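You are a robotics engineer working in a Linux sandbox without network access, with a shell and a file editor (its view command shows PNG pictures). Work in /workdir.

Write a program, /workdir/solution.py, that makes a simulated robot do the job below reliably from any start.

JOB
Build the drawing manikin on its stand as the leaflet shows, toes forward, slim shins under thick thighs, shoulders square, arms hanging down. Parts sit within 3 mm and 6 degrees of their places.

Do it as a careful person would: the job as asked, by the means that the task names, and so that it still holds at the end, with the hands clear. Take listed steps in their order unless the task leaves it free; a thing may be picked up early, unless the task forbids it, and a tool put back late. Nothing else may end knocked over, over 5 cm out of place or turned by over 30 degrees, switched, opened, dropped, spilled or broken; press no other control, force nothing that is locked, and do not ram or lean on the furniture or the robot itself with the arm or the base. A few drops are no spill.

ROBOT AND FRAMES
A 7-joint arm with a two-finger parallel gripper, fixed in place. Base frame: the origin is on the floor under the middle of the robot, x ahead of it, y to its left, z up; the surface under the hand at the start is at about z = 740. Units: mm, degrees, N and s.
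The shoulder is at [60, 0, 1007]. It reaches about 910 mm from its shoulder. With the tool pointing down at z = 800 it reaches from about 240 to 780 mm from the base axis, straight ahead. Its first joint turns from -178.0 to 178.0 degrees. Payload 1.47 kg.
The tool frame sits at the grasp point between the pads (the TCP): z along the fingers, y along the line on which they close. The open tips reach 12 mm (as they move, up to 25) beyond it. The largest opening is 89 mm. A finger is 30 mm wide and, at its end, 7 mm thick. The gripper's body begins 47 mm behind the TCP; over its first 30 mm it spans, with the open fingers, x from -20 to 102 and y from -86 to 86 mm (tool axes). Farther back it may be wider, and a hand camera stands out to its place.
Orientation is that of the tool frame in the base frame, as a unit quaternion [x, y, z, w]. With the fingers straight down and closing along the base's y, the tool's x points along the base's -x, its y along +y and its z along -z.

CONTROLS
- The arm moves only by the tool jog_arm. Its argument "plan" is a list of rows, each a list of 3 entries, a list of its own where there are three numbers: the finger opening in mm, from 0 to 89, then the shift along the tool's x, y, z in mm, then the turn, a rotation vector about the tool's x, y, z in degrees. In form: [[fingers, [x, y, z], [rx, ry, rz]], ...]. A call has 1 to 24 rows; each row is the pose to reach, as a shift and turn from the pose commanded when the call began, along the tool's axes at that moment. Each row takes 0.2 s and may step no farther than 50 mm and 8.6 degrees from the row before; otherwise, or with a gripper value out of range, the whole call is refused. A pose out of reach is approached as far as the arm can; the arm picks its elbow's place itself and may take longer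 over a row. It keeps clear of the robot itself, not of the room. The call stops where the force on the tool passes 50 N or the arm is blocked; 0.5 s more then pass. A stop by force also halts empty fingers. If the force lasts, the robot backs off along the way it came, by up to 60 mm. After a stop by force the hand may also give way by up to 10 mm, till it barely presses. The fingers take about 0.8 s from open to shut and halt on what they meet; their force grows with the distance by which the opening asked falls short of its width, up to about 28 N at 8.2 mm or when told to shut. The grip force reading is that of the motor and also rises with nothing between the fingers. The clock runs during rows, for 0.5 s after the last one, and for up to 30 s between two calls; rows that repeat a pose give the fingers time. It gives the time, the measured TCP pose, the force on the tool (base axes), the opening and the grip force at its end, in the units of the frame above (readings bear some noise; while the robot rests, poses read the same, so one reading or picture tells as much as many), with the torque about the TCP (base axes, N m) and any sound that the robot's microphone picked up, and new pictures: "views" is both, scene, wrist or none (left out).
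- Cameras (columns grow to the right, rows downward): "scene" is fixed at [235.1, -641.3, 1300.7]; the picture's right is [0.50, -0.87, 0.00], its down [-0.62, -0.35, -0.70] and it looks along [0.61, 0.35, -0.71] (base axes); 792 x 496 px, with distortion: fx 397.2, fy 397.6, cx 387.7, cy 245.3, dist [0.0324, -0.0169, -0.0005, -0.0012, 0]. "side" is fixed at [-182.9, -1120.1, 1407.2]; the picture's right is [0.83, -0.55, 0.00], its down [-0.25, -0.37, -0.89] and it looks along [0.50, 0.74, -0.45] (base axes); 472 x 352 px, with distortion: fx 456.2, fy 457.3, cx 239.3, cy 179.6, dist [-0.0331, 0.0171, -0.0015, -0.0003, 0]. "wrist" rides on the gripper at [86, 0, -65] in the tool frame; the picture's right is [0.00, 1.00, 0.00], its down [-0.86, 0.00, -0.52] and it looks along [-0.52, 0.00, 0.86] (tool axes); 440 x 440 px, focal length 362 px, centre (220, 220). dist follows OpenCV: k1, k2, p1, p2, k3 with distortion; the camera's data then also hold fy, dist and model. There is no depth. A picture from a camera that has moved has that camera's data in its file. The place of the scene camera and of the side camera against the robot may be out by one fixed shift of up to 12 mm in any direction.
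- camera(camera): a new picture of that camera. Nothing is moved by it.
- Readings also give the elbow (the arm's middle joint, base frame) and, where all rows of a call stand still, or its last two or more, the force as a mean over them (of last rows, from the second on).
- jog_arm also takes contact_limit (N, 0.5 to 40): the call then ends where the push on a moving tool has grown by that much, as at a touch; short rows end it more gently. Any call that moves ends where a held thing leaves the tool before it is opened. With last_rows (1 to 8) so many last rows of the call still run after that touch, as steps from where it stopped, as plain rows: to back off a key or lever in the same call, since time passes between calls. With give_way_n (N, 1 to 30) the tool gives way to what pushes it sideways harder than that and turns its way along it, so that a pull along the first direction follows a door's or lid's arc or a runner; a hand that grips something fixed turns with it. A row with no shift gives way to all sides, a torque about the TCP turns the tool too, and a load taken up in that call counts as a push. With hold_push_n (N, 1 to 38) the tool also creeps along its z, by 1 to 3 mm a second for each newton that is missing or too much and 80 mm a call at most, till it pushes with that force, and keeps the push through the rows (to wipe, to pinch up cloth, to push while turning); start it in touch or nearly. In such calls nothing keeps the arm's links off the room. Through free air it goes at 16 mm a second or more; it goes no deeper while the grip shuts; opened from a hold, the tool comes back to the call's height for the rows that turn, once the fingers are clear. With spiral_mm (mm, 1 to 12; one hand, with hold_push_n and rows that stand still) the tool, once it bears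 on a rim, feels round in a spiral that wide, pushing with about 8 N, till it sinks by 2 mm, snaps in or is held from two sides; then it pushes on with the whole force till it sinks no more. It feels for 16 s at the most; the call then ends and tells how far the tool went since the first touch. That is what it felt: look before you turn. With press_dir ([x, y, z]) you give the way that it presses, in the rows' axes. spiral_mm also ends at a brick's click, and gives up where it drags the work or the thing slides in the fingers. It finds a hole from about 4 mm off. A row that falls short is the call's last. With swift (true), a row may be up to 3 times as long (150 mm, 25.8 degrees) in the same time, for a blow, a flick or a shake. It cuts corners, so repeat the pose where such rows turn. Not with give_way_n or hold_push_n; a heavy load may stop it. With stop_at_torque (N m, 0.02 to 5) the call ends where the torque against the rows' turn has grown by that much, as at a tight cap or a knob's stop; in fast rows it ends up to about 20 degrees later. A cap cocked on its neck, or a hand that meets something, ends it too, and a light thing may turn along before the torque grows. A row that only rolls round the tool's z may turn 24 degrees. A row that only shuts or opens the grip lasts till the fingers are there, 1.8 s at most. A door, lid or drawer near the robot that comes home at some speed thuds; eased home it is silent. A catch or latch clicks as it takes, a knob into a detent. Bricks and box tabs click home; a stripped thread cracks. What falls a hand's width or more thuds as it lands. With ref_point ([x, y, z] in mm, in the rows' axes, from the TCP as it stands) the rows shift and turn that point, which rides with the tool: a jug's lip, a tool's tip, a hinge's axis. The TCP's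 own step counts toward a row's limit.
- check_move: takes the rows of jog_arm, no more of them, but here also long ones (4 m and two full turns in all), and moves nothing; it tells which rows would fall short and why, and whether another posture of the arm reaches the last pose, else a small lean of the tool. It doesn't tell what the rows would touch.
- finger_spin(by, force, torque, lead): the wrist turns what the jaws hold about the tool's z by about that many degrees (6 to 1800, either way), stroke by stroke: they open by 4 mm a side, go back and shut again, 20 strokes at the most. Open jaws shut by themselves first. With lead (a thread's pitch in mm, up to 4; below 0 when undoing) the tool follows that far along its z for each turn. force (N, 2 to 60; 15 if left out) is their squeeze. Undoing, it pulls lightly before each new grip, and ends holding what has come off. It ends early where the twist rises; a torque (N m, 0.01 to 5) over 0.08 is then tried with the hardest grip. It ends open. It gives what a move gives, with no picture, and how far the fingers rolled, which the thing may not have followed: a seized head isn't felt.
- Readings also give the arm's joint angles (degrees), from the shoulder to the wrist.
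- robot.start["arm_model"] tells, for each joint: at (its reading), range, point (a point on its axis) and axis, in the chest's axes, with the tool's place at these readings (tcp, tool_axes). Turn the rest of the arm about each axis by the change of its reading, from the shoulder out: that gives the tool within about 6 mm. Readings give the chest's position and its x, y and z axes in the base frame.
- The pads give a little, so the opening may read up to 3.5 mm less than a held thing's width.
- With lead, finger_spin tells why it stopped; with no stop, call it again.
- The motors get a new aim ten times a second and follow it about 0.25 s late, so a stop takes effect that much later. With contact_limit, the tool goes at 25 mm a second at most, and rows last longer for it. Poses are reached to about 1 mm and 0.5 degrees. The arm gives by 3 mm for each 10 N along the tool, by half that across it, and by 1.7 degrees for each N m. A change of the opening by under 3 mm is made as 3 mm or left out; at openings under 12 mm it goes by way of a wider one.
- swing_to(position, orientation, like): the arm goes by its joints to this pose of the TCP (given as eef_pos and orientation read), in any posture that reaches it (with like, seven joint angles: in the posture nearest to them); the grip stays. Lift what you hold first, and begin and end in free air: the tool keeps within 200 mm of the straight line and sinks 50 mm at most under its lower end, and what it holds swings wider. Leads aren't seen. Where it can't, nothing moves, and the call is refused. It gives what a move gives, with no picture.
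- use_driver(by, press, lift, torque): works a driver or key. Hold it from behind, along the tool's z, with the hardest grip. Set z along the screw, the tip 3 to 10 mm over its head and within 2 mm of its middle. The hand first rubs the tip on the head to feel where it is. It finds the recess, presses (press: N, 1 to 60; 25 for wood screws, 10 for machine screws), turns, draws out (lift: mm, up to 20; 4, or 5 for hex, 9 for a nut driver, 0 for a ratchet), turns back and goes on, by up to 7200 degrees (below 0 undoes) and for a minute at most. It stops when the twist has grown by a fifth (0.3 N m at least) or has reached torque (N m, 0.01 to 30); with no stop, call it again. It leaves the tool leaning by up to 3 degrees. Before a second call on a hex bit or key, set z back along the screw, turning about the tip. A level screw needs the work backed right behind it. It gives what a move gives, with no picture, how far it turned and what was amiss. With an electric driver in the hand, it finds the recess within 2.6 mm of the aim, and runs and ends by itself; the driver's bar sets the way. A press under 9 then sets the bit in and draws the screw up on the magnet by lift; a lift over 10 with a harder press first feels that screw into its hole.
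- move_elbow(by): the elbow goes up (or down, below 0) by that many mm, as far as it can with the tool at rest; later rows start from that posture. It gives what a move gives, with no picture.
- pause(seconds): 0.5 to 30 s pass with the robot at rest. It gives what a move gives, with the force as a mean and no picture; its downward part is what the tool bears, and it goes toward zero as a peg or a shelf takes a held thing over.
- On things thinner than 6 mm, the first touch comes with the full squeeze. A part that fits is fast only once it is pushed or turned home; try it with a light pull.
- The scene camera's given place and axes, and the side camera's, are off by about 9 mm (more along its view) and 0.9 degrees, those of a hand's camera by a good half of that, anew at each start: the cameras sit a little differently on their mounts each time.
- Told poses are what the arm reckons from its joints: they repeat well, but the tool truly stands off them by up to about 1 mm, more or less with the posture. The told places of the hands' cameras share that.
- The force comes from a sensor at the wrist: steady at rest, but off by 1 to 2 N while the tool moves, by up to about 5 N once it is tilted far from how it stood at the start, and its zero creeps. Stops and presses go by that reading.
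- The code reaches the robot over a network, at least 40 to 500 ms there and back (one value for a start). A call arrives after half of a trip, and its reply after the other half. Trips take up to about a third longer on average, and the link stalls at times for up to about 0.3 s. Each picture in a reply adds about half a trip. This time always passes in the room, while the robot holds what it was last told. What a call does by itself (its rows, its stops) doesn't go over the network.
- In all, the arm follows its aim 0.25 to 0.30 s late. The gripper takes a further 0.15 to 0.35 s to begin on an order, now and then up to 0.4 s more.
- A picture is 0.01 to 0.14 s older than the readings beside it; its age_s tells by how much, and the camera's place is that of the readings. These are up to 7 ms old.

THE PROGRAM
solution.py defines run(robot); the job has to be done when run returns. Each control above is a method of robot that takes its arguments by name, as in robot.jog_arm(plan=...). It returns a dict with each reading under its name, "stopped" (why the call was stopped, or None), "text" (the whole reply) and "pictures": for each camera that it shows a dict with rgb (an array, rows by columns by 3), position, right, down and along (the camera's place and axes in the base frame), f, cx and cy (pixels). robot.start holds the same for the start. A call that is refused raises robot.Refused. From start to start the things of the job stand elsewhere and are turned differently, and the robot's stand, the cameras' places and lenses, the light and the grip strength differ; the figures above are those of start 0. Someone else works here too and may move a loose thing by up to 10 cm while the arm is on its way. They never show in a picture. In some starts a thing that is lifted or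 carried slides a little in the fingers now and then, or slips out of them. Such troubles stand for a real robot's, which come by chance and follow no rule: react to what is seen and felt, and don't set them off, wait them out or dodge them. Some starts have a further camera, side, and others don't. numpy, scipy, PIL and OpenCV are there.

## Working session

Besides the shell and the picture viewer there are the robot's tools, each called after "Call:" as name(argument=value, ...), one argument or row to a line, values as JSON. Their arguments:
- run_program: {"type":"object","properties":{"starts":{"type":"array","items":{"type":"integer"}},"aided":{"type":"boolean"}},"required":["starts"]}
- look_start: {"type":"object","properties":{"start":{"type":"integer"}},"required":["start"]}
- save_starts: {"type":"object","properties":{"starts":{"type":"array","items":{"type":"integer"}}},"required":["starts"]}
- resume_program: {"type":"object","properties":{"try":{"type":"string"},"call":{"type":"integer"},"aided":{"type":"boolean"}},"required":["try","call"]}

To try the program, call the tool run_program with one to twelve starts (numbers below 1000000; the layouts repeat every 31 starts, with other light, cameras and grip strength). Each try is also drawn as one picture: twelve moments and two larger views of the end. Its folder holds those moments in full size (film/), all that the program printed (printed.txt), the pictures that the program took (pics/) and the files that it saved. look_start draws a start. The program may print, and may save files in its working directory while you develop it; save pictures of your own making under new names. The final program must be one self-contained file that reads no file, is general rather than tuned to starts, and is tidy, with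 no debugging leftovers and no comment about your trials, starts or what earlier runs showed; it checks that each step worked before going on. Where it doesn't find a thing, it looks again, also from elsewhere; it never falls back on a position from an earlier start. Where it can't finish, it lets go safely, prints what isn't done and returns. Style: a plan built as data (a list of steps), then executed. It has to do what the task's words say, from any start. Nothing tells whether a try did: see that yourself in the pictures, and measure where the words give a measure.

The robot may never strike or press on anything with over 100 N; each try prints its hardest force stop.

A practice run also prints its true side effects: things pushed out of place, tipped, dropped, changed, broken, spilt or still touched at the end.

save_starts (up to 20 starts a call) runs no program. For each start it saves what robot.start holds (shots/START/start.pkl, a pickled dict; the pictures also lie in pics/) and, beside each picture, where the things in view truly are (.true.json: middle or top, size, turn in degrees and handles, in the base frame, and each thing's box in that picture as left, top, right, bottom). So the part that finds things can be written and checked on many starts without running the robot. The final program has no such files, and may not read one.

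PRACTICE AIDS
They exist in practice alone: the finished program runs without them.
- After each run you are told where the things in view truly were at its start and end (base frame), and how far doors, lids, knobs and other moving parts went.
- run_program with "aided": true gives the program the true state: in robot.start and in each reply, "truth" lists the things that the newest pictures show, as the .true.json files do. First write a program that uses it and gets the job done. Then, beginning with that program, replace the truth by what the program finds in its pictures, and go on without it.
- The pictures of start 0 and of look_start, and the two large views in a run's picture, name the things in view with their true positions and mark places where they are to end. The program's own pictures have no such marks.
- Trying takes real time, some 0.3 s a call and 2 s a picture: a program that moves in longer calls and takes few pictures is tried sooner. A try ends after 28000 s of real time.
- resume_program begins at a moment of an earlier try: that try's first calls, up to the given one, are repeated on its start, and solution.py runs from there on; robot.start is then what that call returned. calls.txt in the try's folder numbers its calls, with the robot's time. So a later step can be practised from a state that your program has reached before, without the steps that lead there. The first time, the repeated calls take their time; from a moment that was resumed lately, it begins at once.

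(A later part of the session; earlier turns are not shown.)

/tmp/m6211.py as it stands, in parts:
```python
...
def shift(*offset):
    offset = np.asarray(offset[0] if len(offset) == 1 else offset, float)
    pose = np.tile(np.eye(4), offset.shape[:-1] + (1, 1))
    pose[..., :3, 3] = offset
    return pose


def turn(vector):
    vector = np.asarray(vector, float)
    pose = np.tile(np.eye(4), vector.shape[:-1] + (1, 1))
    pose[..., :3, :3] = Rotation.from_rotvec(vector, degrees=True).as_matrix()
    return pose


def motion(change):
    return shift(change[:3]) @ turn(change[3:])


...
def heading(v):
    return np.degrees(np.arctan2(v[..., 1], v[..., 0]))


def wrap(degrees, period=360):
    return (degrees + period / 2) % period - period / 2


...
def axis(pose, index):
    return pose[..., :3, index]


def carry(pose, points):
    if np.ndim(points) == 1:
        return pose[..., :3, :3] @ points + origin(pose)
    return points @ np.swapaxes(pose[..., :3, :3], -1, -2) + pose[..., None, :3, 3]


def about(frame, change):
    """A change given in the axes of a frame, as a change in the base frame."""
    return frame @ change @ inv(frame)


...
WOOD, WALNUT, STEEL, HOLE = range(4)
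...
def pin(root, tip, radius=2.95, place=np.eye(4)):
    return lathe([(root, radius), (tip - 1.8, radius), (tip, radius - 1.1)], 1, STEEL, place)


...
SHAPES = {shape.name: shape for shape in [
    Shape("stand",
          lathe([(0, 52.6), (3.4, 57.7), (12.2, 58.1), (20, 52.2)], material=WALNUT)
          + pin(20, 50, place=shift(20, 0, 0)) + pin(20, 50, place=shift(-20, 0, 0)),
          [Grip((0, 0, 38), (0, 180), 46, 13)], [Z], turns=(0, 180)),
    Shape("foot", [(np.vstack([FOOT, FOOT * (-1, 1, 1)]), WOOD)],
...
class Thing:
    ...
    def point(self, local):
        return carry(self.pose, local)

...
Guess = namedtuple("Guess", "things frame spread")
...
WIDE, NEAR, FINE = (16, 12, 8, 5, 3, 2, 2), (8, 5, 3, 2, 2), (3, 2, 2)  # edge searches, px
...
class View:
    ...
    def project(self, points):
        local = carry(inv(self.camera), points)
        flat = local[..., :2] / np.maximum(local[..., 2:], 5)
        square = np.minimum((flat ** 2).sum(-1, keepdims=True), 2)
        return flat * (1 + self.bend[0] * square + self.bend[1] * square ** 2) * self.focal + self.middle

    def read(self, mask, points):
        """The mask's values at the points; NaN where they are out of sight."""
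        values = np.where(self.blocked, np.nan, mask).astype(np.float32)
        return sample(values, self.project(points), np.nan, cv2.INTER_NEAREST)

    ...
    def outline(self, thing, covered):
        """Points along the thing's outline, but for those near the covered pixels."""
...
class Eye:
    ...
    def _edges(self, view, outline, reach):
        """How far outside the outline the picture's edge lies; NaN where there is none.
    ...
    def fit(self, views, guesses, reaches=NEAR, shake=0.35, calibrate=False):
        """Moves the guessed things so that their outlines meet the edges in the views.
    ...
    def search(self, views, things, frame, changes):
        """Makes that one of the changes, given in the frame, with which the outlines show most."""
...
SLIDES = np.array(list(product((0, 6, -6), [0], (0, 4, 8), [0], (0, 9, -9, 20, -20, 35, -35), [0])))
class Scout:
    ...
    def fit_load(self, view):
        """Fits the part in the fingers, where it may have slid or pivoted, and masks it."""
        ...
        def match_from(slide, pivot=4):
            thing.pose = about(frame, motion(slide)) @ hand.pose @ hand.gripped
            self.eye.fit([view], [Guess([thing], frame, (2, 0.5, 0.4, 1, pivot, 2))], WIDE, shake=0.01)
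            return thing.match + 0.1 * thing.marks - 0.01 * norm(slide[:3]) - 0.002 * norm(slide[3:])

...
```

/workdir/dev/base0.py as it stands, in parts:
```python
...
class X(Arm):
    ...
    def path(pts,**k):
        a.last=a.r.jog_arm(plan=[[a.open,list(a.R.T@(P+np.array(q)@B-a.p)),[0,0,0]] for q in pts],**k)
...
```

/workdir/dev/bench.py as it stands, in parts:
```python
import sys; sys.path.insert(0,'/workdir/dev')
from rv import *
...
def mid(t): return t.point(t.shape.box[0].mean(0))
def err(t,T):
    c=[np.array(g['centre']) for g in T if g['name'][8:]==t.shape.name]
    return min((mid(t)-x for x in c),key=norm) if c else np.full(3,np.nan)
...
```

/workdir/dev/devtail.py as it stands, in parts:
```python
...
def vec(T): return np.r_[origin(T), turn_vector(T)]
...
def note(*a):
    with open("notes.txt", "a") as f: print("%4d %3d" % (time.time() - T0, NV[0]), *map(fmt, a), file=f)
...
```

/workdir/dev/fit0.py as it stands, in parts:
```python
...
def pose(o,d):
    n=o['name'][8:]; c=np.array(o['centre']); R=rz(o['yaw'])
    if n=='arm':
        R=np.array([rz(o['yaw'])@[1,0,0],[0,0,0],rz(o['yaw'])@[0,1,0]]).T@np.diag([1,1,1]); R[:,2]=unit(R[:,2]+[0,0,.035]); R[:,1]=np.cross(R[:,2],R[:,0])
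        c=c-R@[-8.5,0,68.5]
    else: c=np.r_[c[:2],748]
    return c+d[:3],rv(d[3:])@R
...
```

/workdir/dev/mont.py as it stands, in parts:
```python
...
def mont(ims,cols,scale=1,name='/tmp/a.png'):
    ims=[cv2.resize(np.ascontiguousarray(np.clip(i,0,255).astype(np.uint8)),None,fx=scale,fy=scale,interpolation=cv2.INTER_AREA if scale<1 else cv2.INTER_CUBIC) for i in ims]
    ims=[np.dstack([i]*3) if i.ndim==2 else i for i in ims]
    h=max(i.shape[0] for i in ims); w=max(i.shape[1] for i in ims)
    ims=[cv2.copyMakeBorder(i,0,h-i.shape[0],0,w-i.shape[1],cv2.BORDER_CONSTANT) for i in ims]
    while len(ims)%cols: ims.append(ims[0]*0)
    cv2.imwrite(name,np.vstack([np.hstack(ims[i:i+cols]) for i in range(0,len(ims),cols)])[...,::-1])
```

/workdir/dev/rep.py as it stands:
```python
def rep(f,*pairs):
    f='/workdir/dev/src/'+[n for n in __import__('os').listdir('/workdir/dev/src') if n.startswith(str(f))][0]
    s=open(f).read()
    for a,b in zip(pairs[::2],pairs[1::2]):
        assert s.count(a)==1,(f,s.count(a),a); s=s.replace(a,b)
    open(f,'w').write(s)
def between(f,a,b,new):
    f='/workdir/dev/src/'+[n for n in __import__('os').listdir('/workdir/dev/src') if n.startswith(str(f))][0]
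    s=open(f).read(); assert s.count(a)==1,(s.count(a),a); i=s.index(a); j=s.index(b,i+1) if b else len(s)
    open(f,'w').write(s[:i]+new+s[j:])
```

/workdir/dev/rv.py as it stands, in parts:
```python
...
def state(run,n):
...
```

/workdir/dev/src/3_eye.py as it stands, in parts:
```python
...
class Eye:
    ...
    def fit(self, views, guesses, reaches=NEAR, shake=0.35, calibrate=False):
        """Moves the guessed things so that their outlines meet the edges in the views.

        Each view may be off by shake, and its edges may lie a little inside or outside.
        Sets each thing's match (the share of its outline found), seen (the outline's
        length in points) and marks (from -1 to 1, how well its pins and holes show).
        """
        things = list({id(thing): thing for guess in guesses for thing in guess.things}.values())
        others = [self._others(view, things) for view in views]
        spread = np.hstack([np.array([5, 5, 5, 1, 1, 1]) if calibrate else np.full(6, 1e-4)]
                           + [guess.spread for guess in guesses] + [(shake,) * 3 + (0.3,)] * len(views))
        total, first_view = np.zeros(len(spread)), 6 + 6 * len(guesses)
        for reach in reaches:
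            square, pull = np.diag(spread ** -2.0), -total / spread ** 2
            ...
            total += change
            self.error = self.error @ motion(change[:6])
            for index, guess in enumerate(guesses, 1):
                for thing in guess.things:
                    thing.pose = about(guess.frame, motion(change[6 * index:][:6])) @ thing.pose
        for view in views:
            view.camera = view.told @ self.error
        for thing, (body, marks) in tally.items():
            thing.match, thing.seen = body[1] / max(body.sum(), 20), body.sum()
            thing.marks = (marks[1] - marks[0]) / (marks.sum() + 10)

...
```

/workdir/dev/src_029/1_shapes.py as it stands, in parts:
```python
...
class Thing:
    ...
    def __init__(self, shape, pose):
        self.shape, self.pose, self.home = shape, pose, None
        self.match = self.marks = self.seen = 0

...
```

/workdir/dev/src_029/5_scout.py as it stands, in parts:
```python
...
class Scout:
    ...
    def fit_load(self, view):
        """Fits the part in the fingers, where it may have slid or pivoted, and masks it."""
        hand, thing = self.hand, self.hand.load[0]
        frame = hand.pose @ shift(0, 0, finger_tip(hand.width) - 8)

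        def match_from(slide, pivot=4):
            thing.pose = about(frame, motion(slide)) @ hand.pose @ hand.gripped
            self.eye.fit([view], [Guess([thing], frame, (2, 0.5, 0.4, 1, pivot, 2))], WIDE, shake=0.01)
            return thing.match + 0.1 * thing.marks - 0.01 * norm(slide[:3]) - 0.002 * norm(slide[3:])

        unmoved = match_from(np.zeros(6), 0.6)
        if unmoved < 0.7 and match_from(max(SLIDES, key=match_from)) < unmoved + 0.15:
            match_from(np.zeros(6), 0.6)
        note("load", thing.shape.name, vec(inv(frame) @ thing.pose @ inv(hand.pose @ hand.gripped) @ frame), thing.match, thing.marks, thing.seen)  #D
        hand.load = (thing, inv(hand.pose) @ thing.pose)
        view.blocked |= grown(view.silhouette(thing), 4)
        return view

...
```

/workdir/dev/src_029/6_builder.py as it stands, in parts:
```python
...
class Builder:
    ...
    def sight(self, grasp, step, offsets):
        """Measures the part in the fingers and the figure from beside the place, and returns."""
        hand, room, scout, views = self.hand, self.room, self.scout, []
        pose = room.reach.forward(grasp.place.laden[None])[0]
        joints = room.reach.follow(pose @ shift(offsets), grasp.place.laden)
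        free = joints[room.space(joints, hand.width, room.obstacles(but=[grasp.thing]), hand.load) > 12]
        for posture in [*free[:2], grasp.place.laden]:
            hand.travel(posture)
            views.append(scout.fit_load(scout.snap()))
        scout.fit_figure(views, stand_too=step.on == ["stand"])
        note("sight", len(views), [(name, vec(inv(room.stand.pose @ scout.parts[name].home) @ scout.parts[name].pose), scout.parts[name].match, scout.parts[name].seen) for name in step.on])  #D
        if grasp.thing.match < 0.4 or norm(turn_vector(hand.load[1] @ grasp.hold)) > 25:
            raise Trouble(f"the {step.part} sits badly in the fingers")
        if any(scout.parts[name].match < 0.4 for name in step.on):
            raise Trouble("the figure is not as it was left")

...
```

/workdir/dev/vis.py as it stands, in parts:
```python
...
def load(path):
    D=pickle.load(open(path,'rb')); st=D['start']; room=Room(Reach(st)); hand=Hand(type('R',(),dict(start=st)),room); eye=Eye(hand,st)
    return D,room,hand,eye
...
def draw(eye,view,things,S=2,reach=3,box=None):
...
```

View /tmp/a.png

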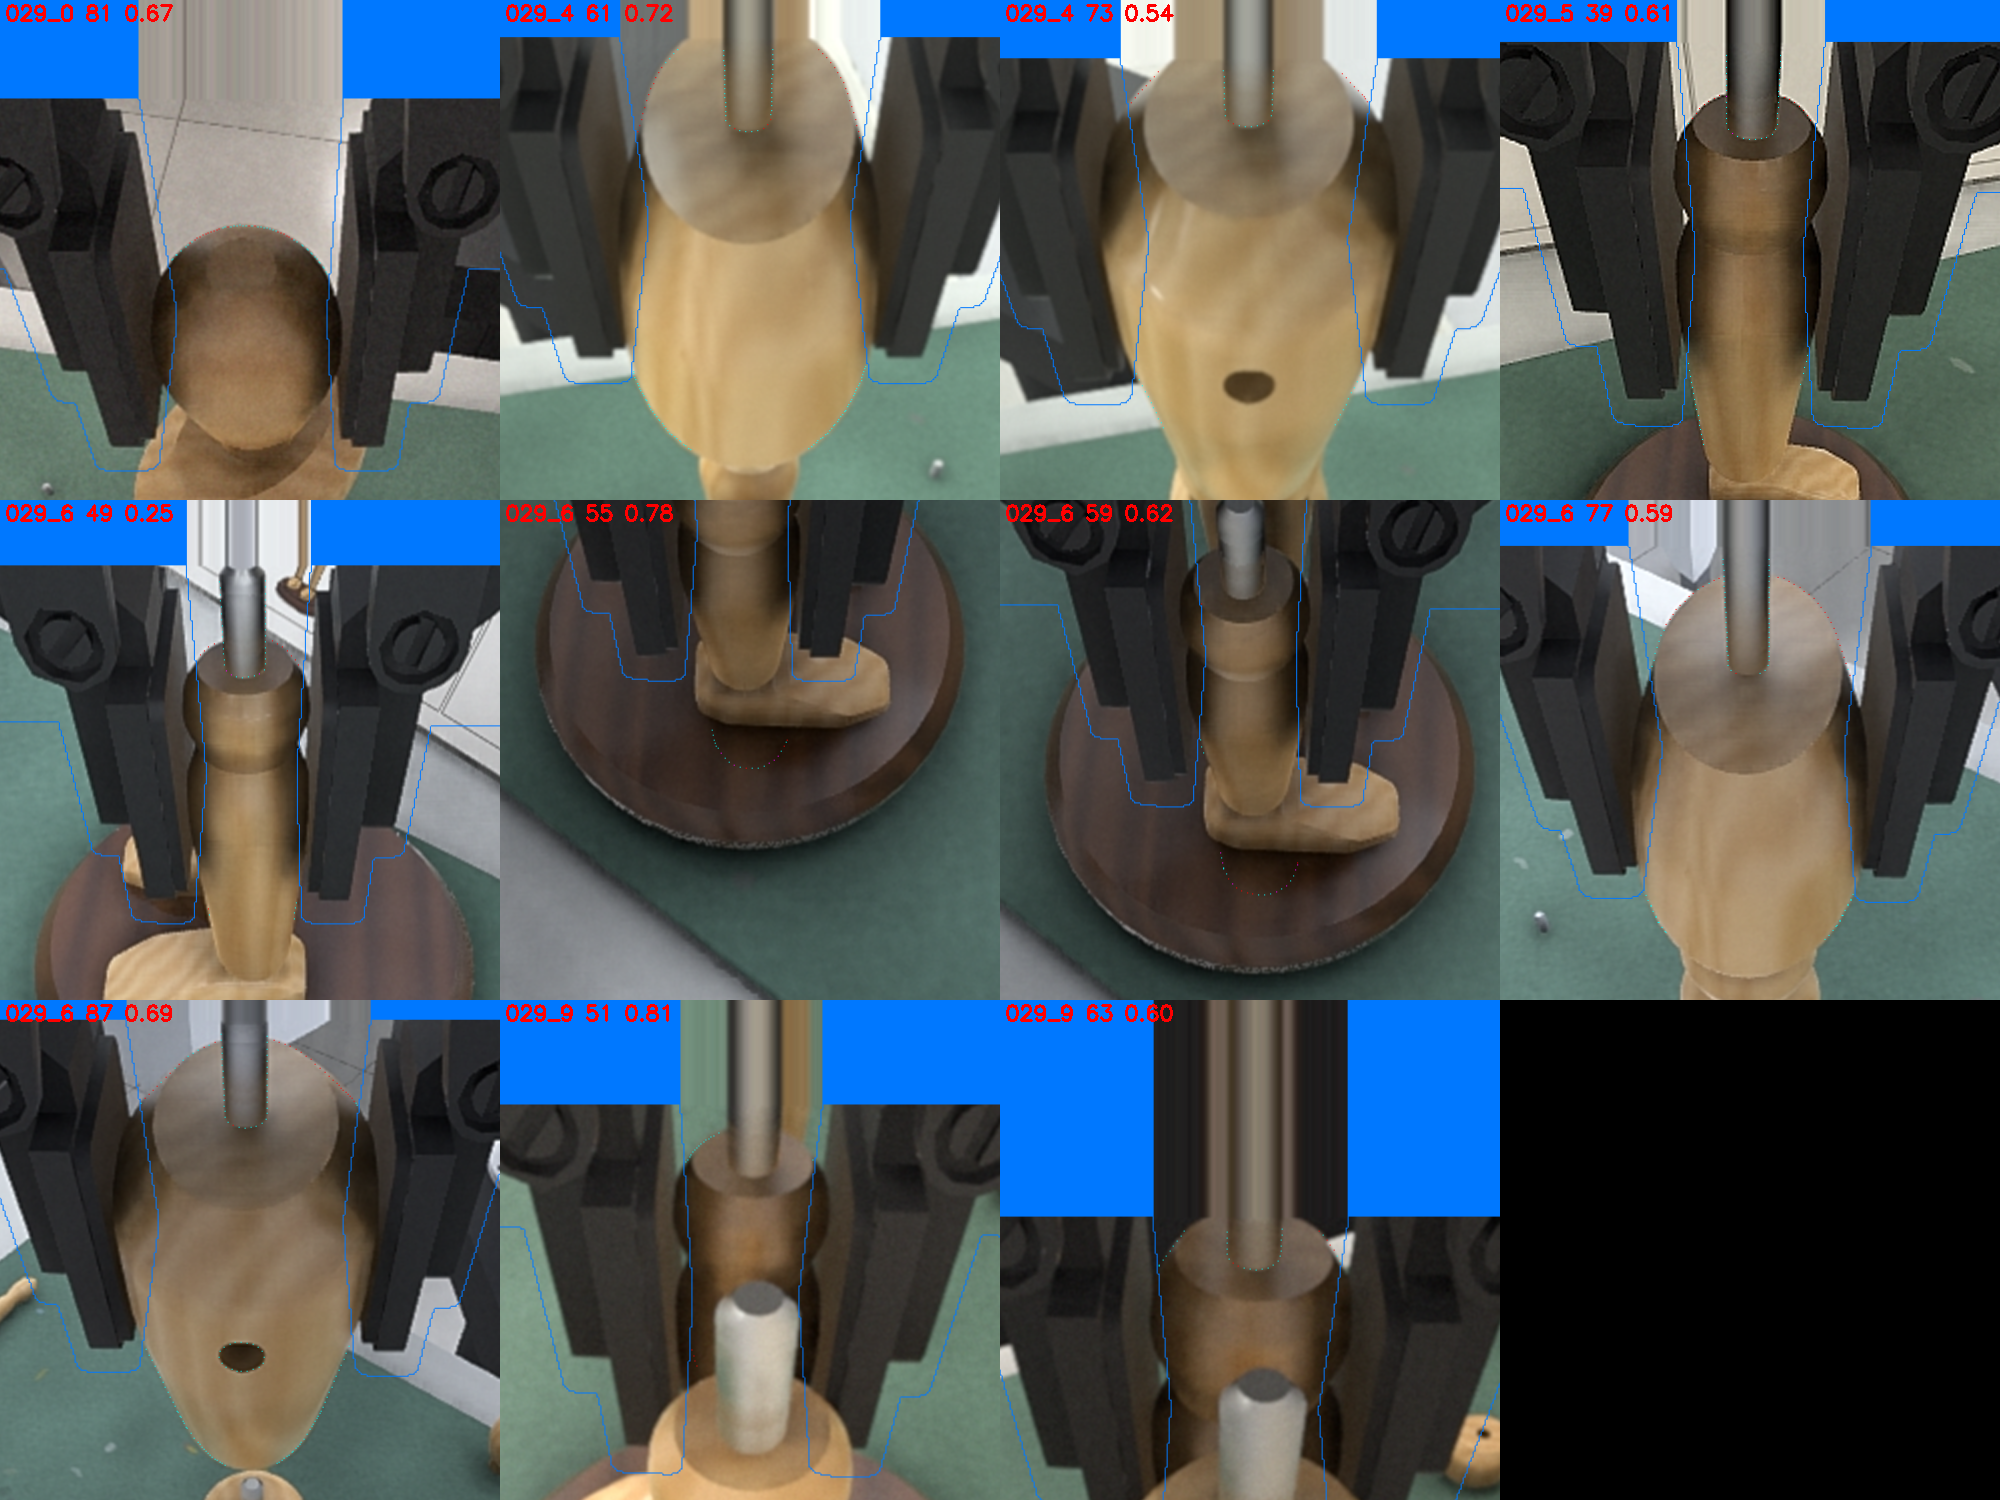

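```bash
cd /workdir/dev; cat > tmp/e1.py <<'E'
import sys; sys.path.insert(0,'/workdir/dev')
from rep import *
rep(1,"self.match = self.marks = self.seen = 0","self.match = self.marks = self.support = 0")
rep(3,"""        Sets each thing's match (the share of its outline found), seen (the outline's
        length in points) and marks (from -1 to 1, how well its pins and holes show).""","""        Sets each thing's match (the share of its outline found), marks (from -1 to 1, how
        well its pins and holes show) and support (all points found less those missed).""",
"""            thing.match, thing.seen = body[1] / max(body.sum(), 20), body.sum()
""","""            thing.match, thing.support = body[1] / max(body.sum(), 20), (body + marks) @ (-1, 1)
""")
between(5,"        def match_from(","        note(\"load\"","""        def support_from(slide, pivot=4):
            thing.pose = about(frame, motion(slide)) @ hand.pose @ hand.gripped
            eye.fit([view], [Guess([thing], frame, (2, 0.5, 0.4, 1, pivot, 2))], WIDE, shake=0.01)
            return thing.support - 0.5 * norm(slide[:3]) - 0.2 * norm(slide[3:])

        unmoved = support_from(np.zeros(6), 0.6)
        if thing.match < 0.7 and support_from(max(SLIDES, key=support_from)) < unmoved + 15:
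            support_from(np.zeros(6), 0.6)
        if thing.shape.name == "arm":
            eye.search([view], [thing], thing.pose, turn(np.outer(np.arange(-21, 22, 1.5), Z)))
            eye.fit([view], [Guess([thing], thing.pose, (0.01,) * 5 + (5,))], FINE, shake=0.01)
""")
rep(5,"""        hand, thing = self.hand, self.hand.load[0]
        frame""","""        hand, eye, thing = self.hand, self.eye, self.hand.load[0]
        frame""")
rep(6,"if grasp.thing.match < 0.4 or norm","if grasp.thing.support < 0 or norm")
import re,glob
for f in glob.glob('/workdir/dev/src/*.py'): s=open(f).read(); open(f,'w').write(s.replace('.seen','.support'))
E
python tmp/e1.py; cat > tmp/f1.py <<'E'
import sys; sys.path.insert(0,'/workdir/dev')
from bench import *
R=[]
for run,ns in [('029_0',(84,86)),('029_6',(97,99,104,106,130,158)),('029_9',(93,95)),('029_4',(82,84)),('029_5',(93,95))]:
  for n in ns:
    b,v=state(run,n); t=b.hand.load[0]; bl=v.blocked.copy(); b.scout.fit_load(v); v.blocked=bl; e=err(t,b.truth)@b.hand.pose[:3,:3]
    o=v.outline(t,np.zeros((440,440),bool)); m=b.scout.eye._edges(v,o,4); L=carry(inv(t.pose),o.places); st=o.materials==STEEL
    f=lambda k:np.nanmedian(m[k]) if k.any() else np.nan
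    g=min((g for g in b.truth if 'arm' in g['name']),key=lambda g:norm(g['centre']-mid(t)))
    print(run,n,e,vec(inv(b.hand.gripped)@b.hand.load[1]),'yaw %.1f'%wrap(heading(axis(t.pose,0))-g['yaw']),'%.2f'%t.marks,np.array([f(st&(L[:,0]>-25)&(L[:,0]<-18)&(s*(L[:,2]-127)>0)) for s in (1,-1)]+[f(st&(L[:,0]>-18)&(s*(L[:,2]-127)>0)) for s in (1,-1)]+[f(st&(L[:,0]<-26.5))]+[f(~st&(L[:,2]>a)&(L[:,2]<c)) for a,c in((-1,8),(10,60),(90,115),(120,130),(130,140))]))
    if n==ns[-1] or n==99:
        im=draw(b.scout.eye,v,[t],S=4); p=(439.5-v.project(t.point((-8,0,127))))*4; im=cv2.getRectSubPix(np.ascontiguousarray(im),(900,500),tuple(p)); cv2.putText(im,f'{run} {n} {t.match:.2f}',(5,20),0,.7,(255,0,0),2); R.append(im)
mont(R,2)
E
OMP_NUM_THREADS=1 python tmp/f1.py 2>&1 | grep -v Warn
```

```text
  f=lambda k:np.nanmedian(m[k]) if k.any() else np.nan
029_0 84 [ 0.66  0.4  -1.12] [ 0.36 -0.47  0.23 -0.65 -0.4  17.7 ] yaw 6.4 0.36 [-0.53 -0.84 -1.04  0.22 -2.26 -0.38 -0.04 -0.58 -0.44 -0.47]
029_0 86 [ 0.2   0.11 -0.91] [ 0.43 -0.38  0.15 -0.66 -0.44 17.55] yaw 6.2 0.42 [-0.36 -1.07 -0.99  0.13 -2.53 -0.37 -0.06 -0.55 -0.42 -0.32]
029_6 97 [ 0.29 -0.09 -0.22] [-0.1   0.43 -0.07 -0.25 -0.06  0.02] yaw 1.0 0.19 [ 0.71  1.49  0.63  1.74 -0.2  -0.15  0.04 -0.49 -0.27 -0.35]
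029_6 99 [0.41 0.1  0.5 ] [-0.11  0.43 -0.05 -0.23 -0.04  0.29] yaw 1.3 0.27 [ 0.76  1.34  0.71  1.52 -0.34 -0.16  0.   -0.58 -0.31 -0.36]
029_6 104 [ 0.04  0.4  -0.87] [-0.4  -0.13  0.37  0.13  0.22 -2.97] yaw -3.7 0.28 [ 1.62  0.04 -1.01  0.88 -0.78 -0.46 -0.54 -0.56 -0.59 -0.27]
029_6 106 [ 0.12 -0.36 -0.83] [-0.4  -0.14  0.34  0.13  0.22 -2.88] yaw -3.6 0.32 [ 1.7   0.12 -0.89  0.55  1.38 -0.42 -0.47 -0.55 -0.83 -0.23]
029_6 130 [-0.43  0.46 -0.77] [-0.03 -0.08  0.02  0.26 -0.08 -1.46] yaw -3.5 0.17 [ 0.84  0.27 -0.72  0.83  3.6  -0.37 -0.48 -0.49 -0.75 -0.15]
029_6 158 [-0.2   0.29 -0.95] [ 0.02 -0.07  0.06  0.22 -0.1  -3.31] yaw -3.1 0.02 [ 1.94  0.41 -0.57  0.91  0.61 -0.48 -0.47 -0.55 -0.61 -0.27]
029_9 93 [ 0.16 -0.13 -0.54] [-0.18 -0.27  0.31 -0.56  0.16 20.07] yaw 8.1 0.21 [-0.29 -1.09 -0.79  0.32 -4.45   nan -0.47 -0.69 -0.58 -0.47]
029_9 95 [ 0.17  0.21 -0.06] [-0.17 -0.26  0.22 -0.56  0.16 18.9 ] yaw 7.0 0.24 [-0.26 -0.81 -0.67  0.31 -4.56   nan -0.53 -0.75 -0.76 -0.39]
029_4 82 [ 0.02 -0.3  -0.2 ] [ 0.1  -1.2   0.52 -1.27  0.05 17.31] yaw 5.4 -0.14 [  nan -0.22 -1.41  0.82 -1.94   nan  0.25 -0.48 -0.31 -0.32]
029_4 84 [ 0.08  0.62 -0.64] [ 0.11 -1.19  0.57 -1.25  0.07 18.29] yaw 6.4 0.10 [  nan -0.67 -1.12  0.63 -2.27   nan  0.27 -0.5  -0.37 -0.39]
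029_5 93 [ 0.18  0.53 -0.69] [-0.07  0.03  0.83 -0.18 -0.06 21.64] yaw 7.7 0.26 [-0.49 -0.78 -0.92  0.71 -3.83 -0.08 -0.37 -0.48 -0.37 -0.47]
029_5 95 [ 0.06  0.32 -0.83] [-0.06  0.01  0.83 -0.2  -0.06 21.95] yaw 8.0 0.29 [-0.52 -1.06 -0.98  0.52 -3.91 -0.31 -0.37 -0.47 -0.41 -0.47]
```

View /tmp/a.png

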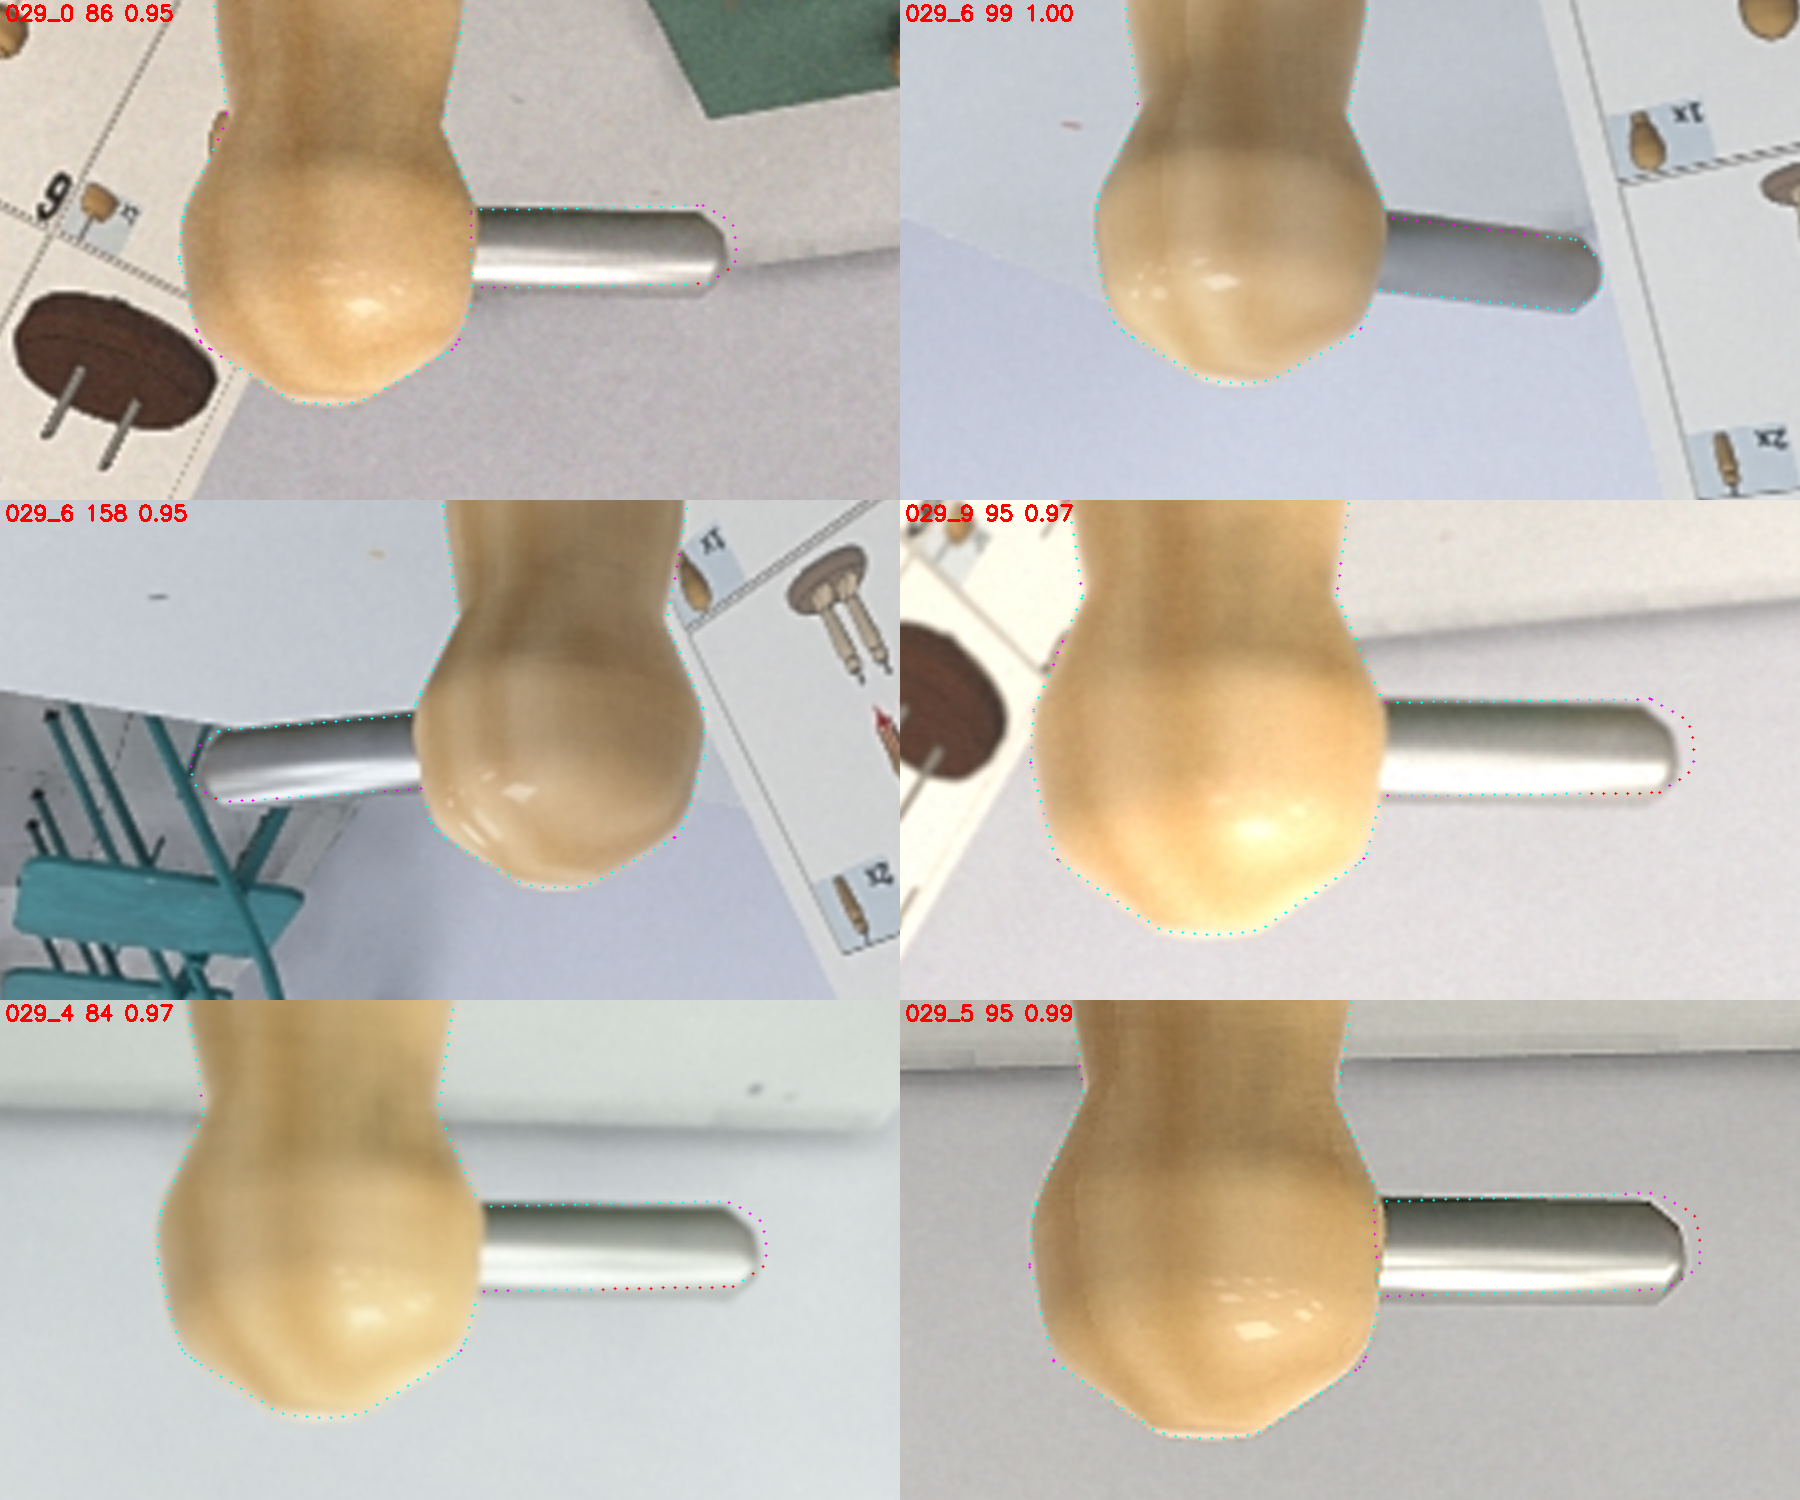

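```bash
cd /workdir/dev; cat > tmp/f1.py <<'E'
import sys; sys.path.insert(0,'/workdir/dev')
from bench import *
S=[state(run,n) for run,ns in [('029_0',(84,86,91)),('029_6',(97,99,104,106,130,158)),('029_9',(93,95)),('029_4',(82,84,113)),('029_5',(93,95))] for n in ns]
sh=SHAPES['arm']; base=sh.pieces[:-2]
for r,z,L in eval(sys.argv[1]):
    sh.pieces=base+pin(9.5,L,r,shift(0,0,z)@turn(-90*Y)); Y_=[];M=[]
    for b,v in S:
        t=b.hand.load[0]; bl=v.blocked.copy(); b.scout.fit_load(v); v.blocked=bl
        g=min((g for g in b.truth if 'arm' in g['name']),key=lambda g:norm(g['centre']-mid(t)))
        Y_.append(wrap(heading(axis(t.pose,0))-g['yaw'])*np.sign(axis(b.hand.load[1],0)[1])); M.append(t.marks)
    print(r,z,L,np.round(Y_,1),'rms %.1f marks %.2f'%(np.std(Y_)**2+np.mean(Y_)**2,np.mean(M)),flush=True)
E
export OMP_NUM_THREADS=1; python tmp/f1.py "[(r,z,27) for r in (2.8,2.95) for z in (127,127.2,127.4)]" > /tmp/s.txt & python tmp/f1.py "[(r,z,26.7) for r in (2.8,2.95) for z in (127,127.2,127.4)]" > /tmp/l.txt; wait; cat /tmp/s.txt /tmp/l.txt
```

```text
2.8 127 27 [3.5 5.5 5.6 1.4 1.5 3.2 3.6 3.1 3.1 5.3 3.3 3.4 3.5 1.4 4.9 4.1] rms 14.1 marks 0.13
2.8 127.2 27 [4.8 5.2 6.4 2.2 2.3 3.8 4.3 5.  4.3 7.4 5.4 5.1 5.2 2.  6.6 6.5] rms 25.3 marks 0.03
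2.8 127.4 27 [7.5 7.1 7.9 3.1 3.2 4.8 5.9 6.  5.2 9.5 8.1 6.6 6.6 2.9 8.  7.1] rms 42.3 marks -0.09
2.95 127 27 [2.4 2.3 1.6 1.3 1.4 2.9 3.1 3.  2.4 3.2 2.8 2.  1.9 0.8 3.4 3.2] rms 6.1 marks 0.21
2.95 127.2 27 [3.7 3.5 3.2 2.1 2.1 3.2 3.5 4.5 3.4 5.6 5.1 3.7 3.5 1.4 4.8 5.4] rms 14.9 marks 0.12
2.95 127.4 27 [5.9 5.4 5.8 2.9 3.  4.5 5.3 5.6 4.6 7.4 7.  5.6 5.7 2.2 7.2 6.8] rms 30.4 marks 0.01
2.8 127 26.7 [5.6 5.5 5.3 1.9 2.1 3.4 3.5 3.5 3.1 4.9 4.5 3.8 3.9 1.8 4.9 5.2] rms 17.0 marks 0.20
2.8 127.2 26.7 [6.6 6.7 6.  2.7 2.8 4.3 4.6 4.3 4.  7.3 5.1 5.2 5.4 2.4 6.3 5.9] rms 26.8 marks 0.11
2.8 127.4 26.7 [7.3 7.  7.4 3.3 3.4 4.9 5.6 5.8 4.9 9.5 7.7 6.8 6.6 3.1 7.1 7. ] rms 39.9 marks 0.00
2.95 127 26.7 [2.6 2.4 2.1 1.5 1.7 3.3 3.1 2.8 2.7 3.3 3.  2.5 2.4 1.2 3.7 3.7] rms 7.4 marks 0.23
2.95 127.2 26.7 [3.7 3.6 3.3 2.3 2.3 4.2 4.  4.3 3.5 5.2 4.9 4.  3.9 1.8 5.1 5. ] rms 15.5 marks 0.17
2.95 127.4 26.7 [5.7 5.3 5.7 3.2 3.1 4.9 5.1 5.4 4.6 7.2 6.1 5.5 5.6 2.4 6.8 6.8] rms 28.9 marks 0.11
```

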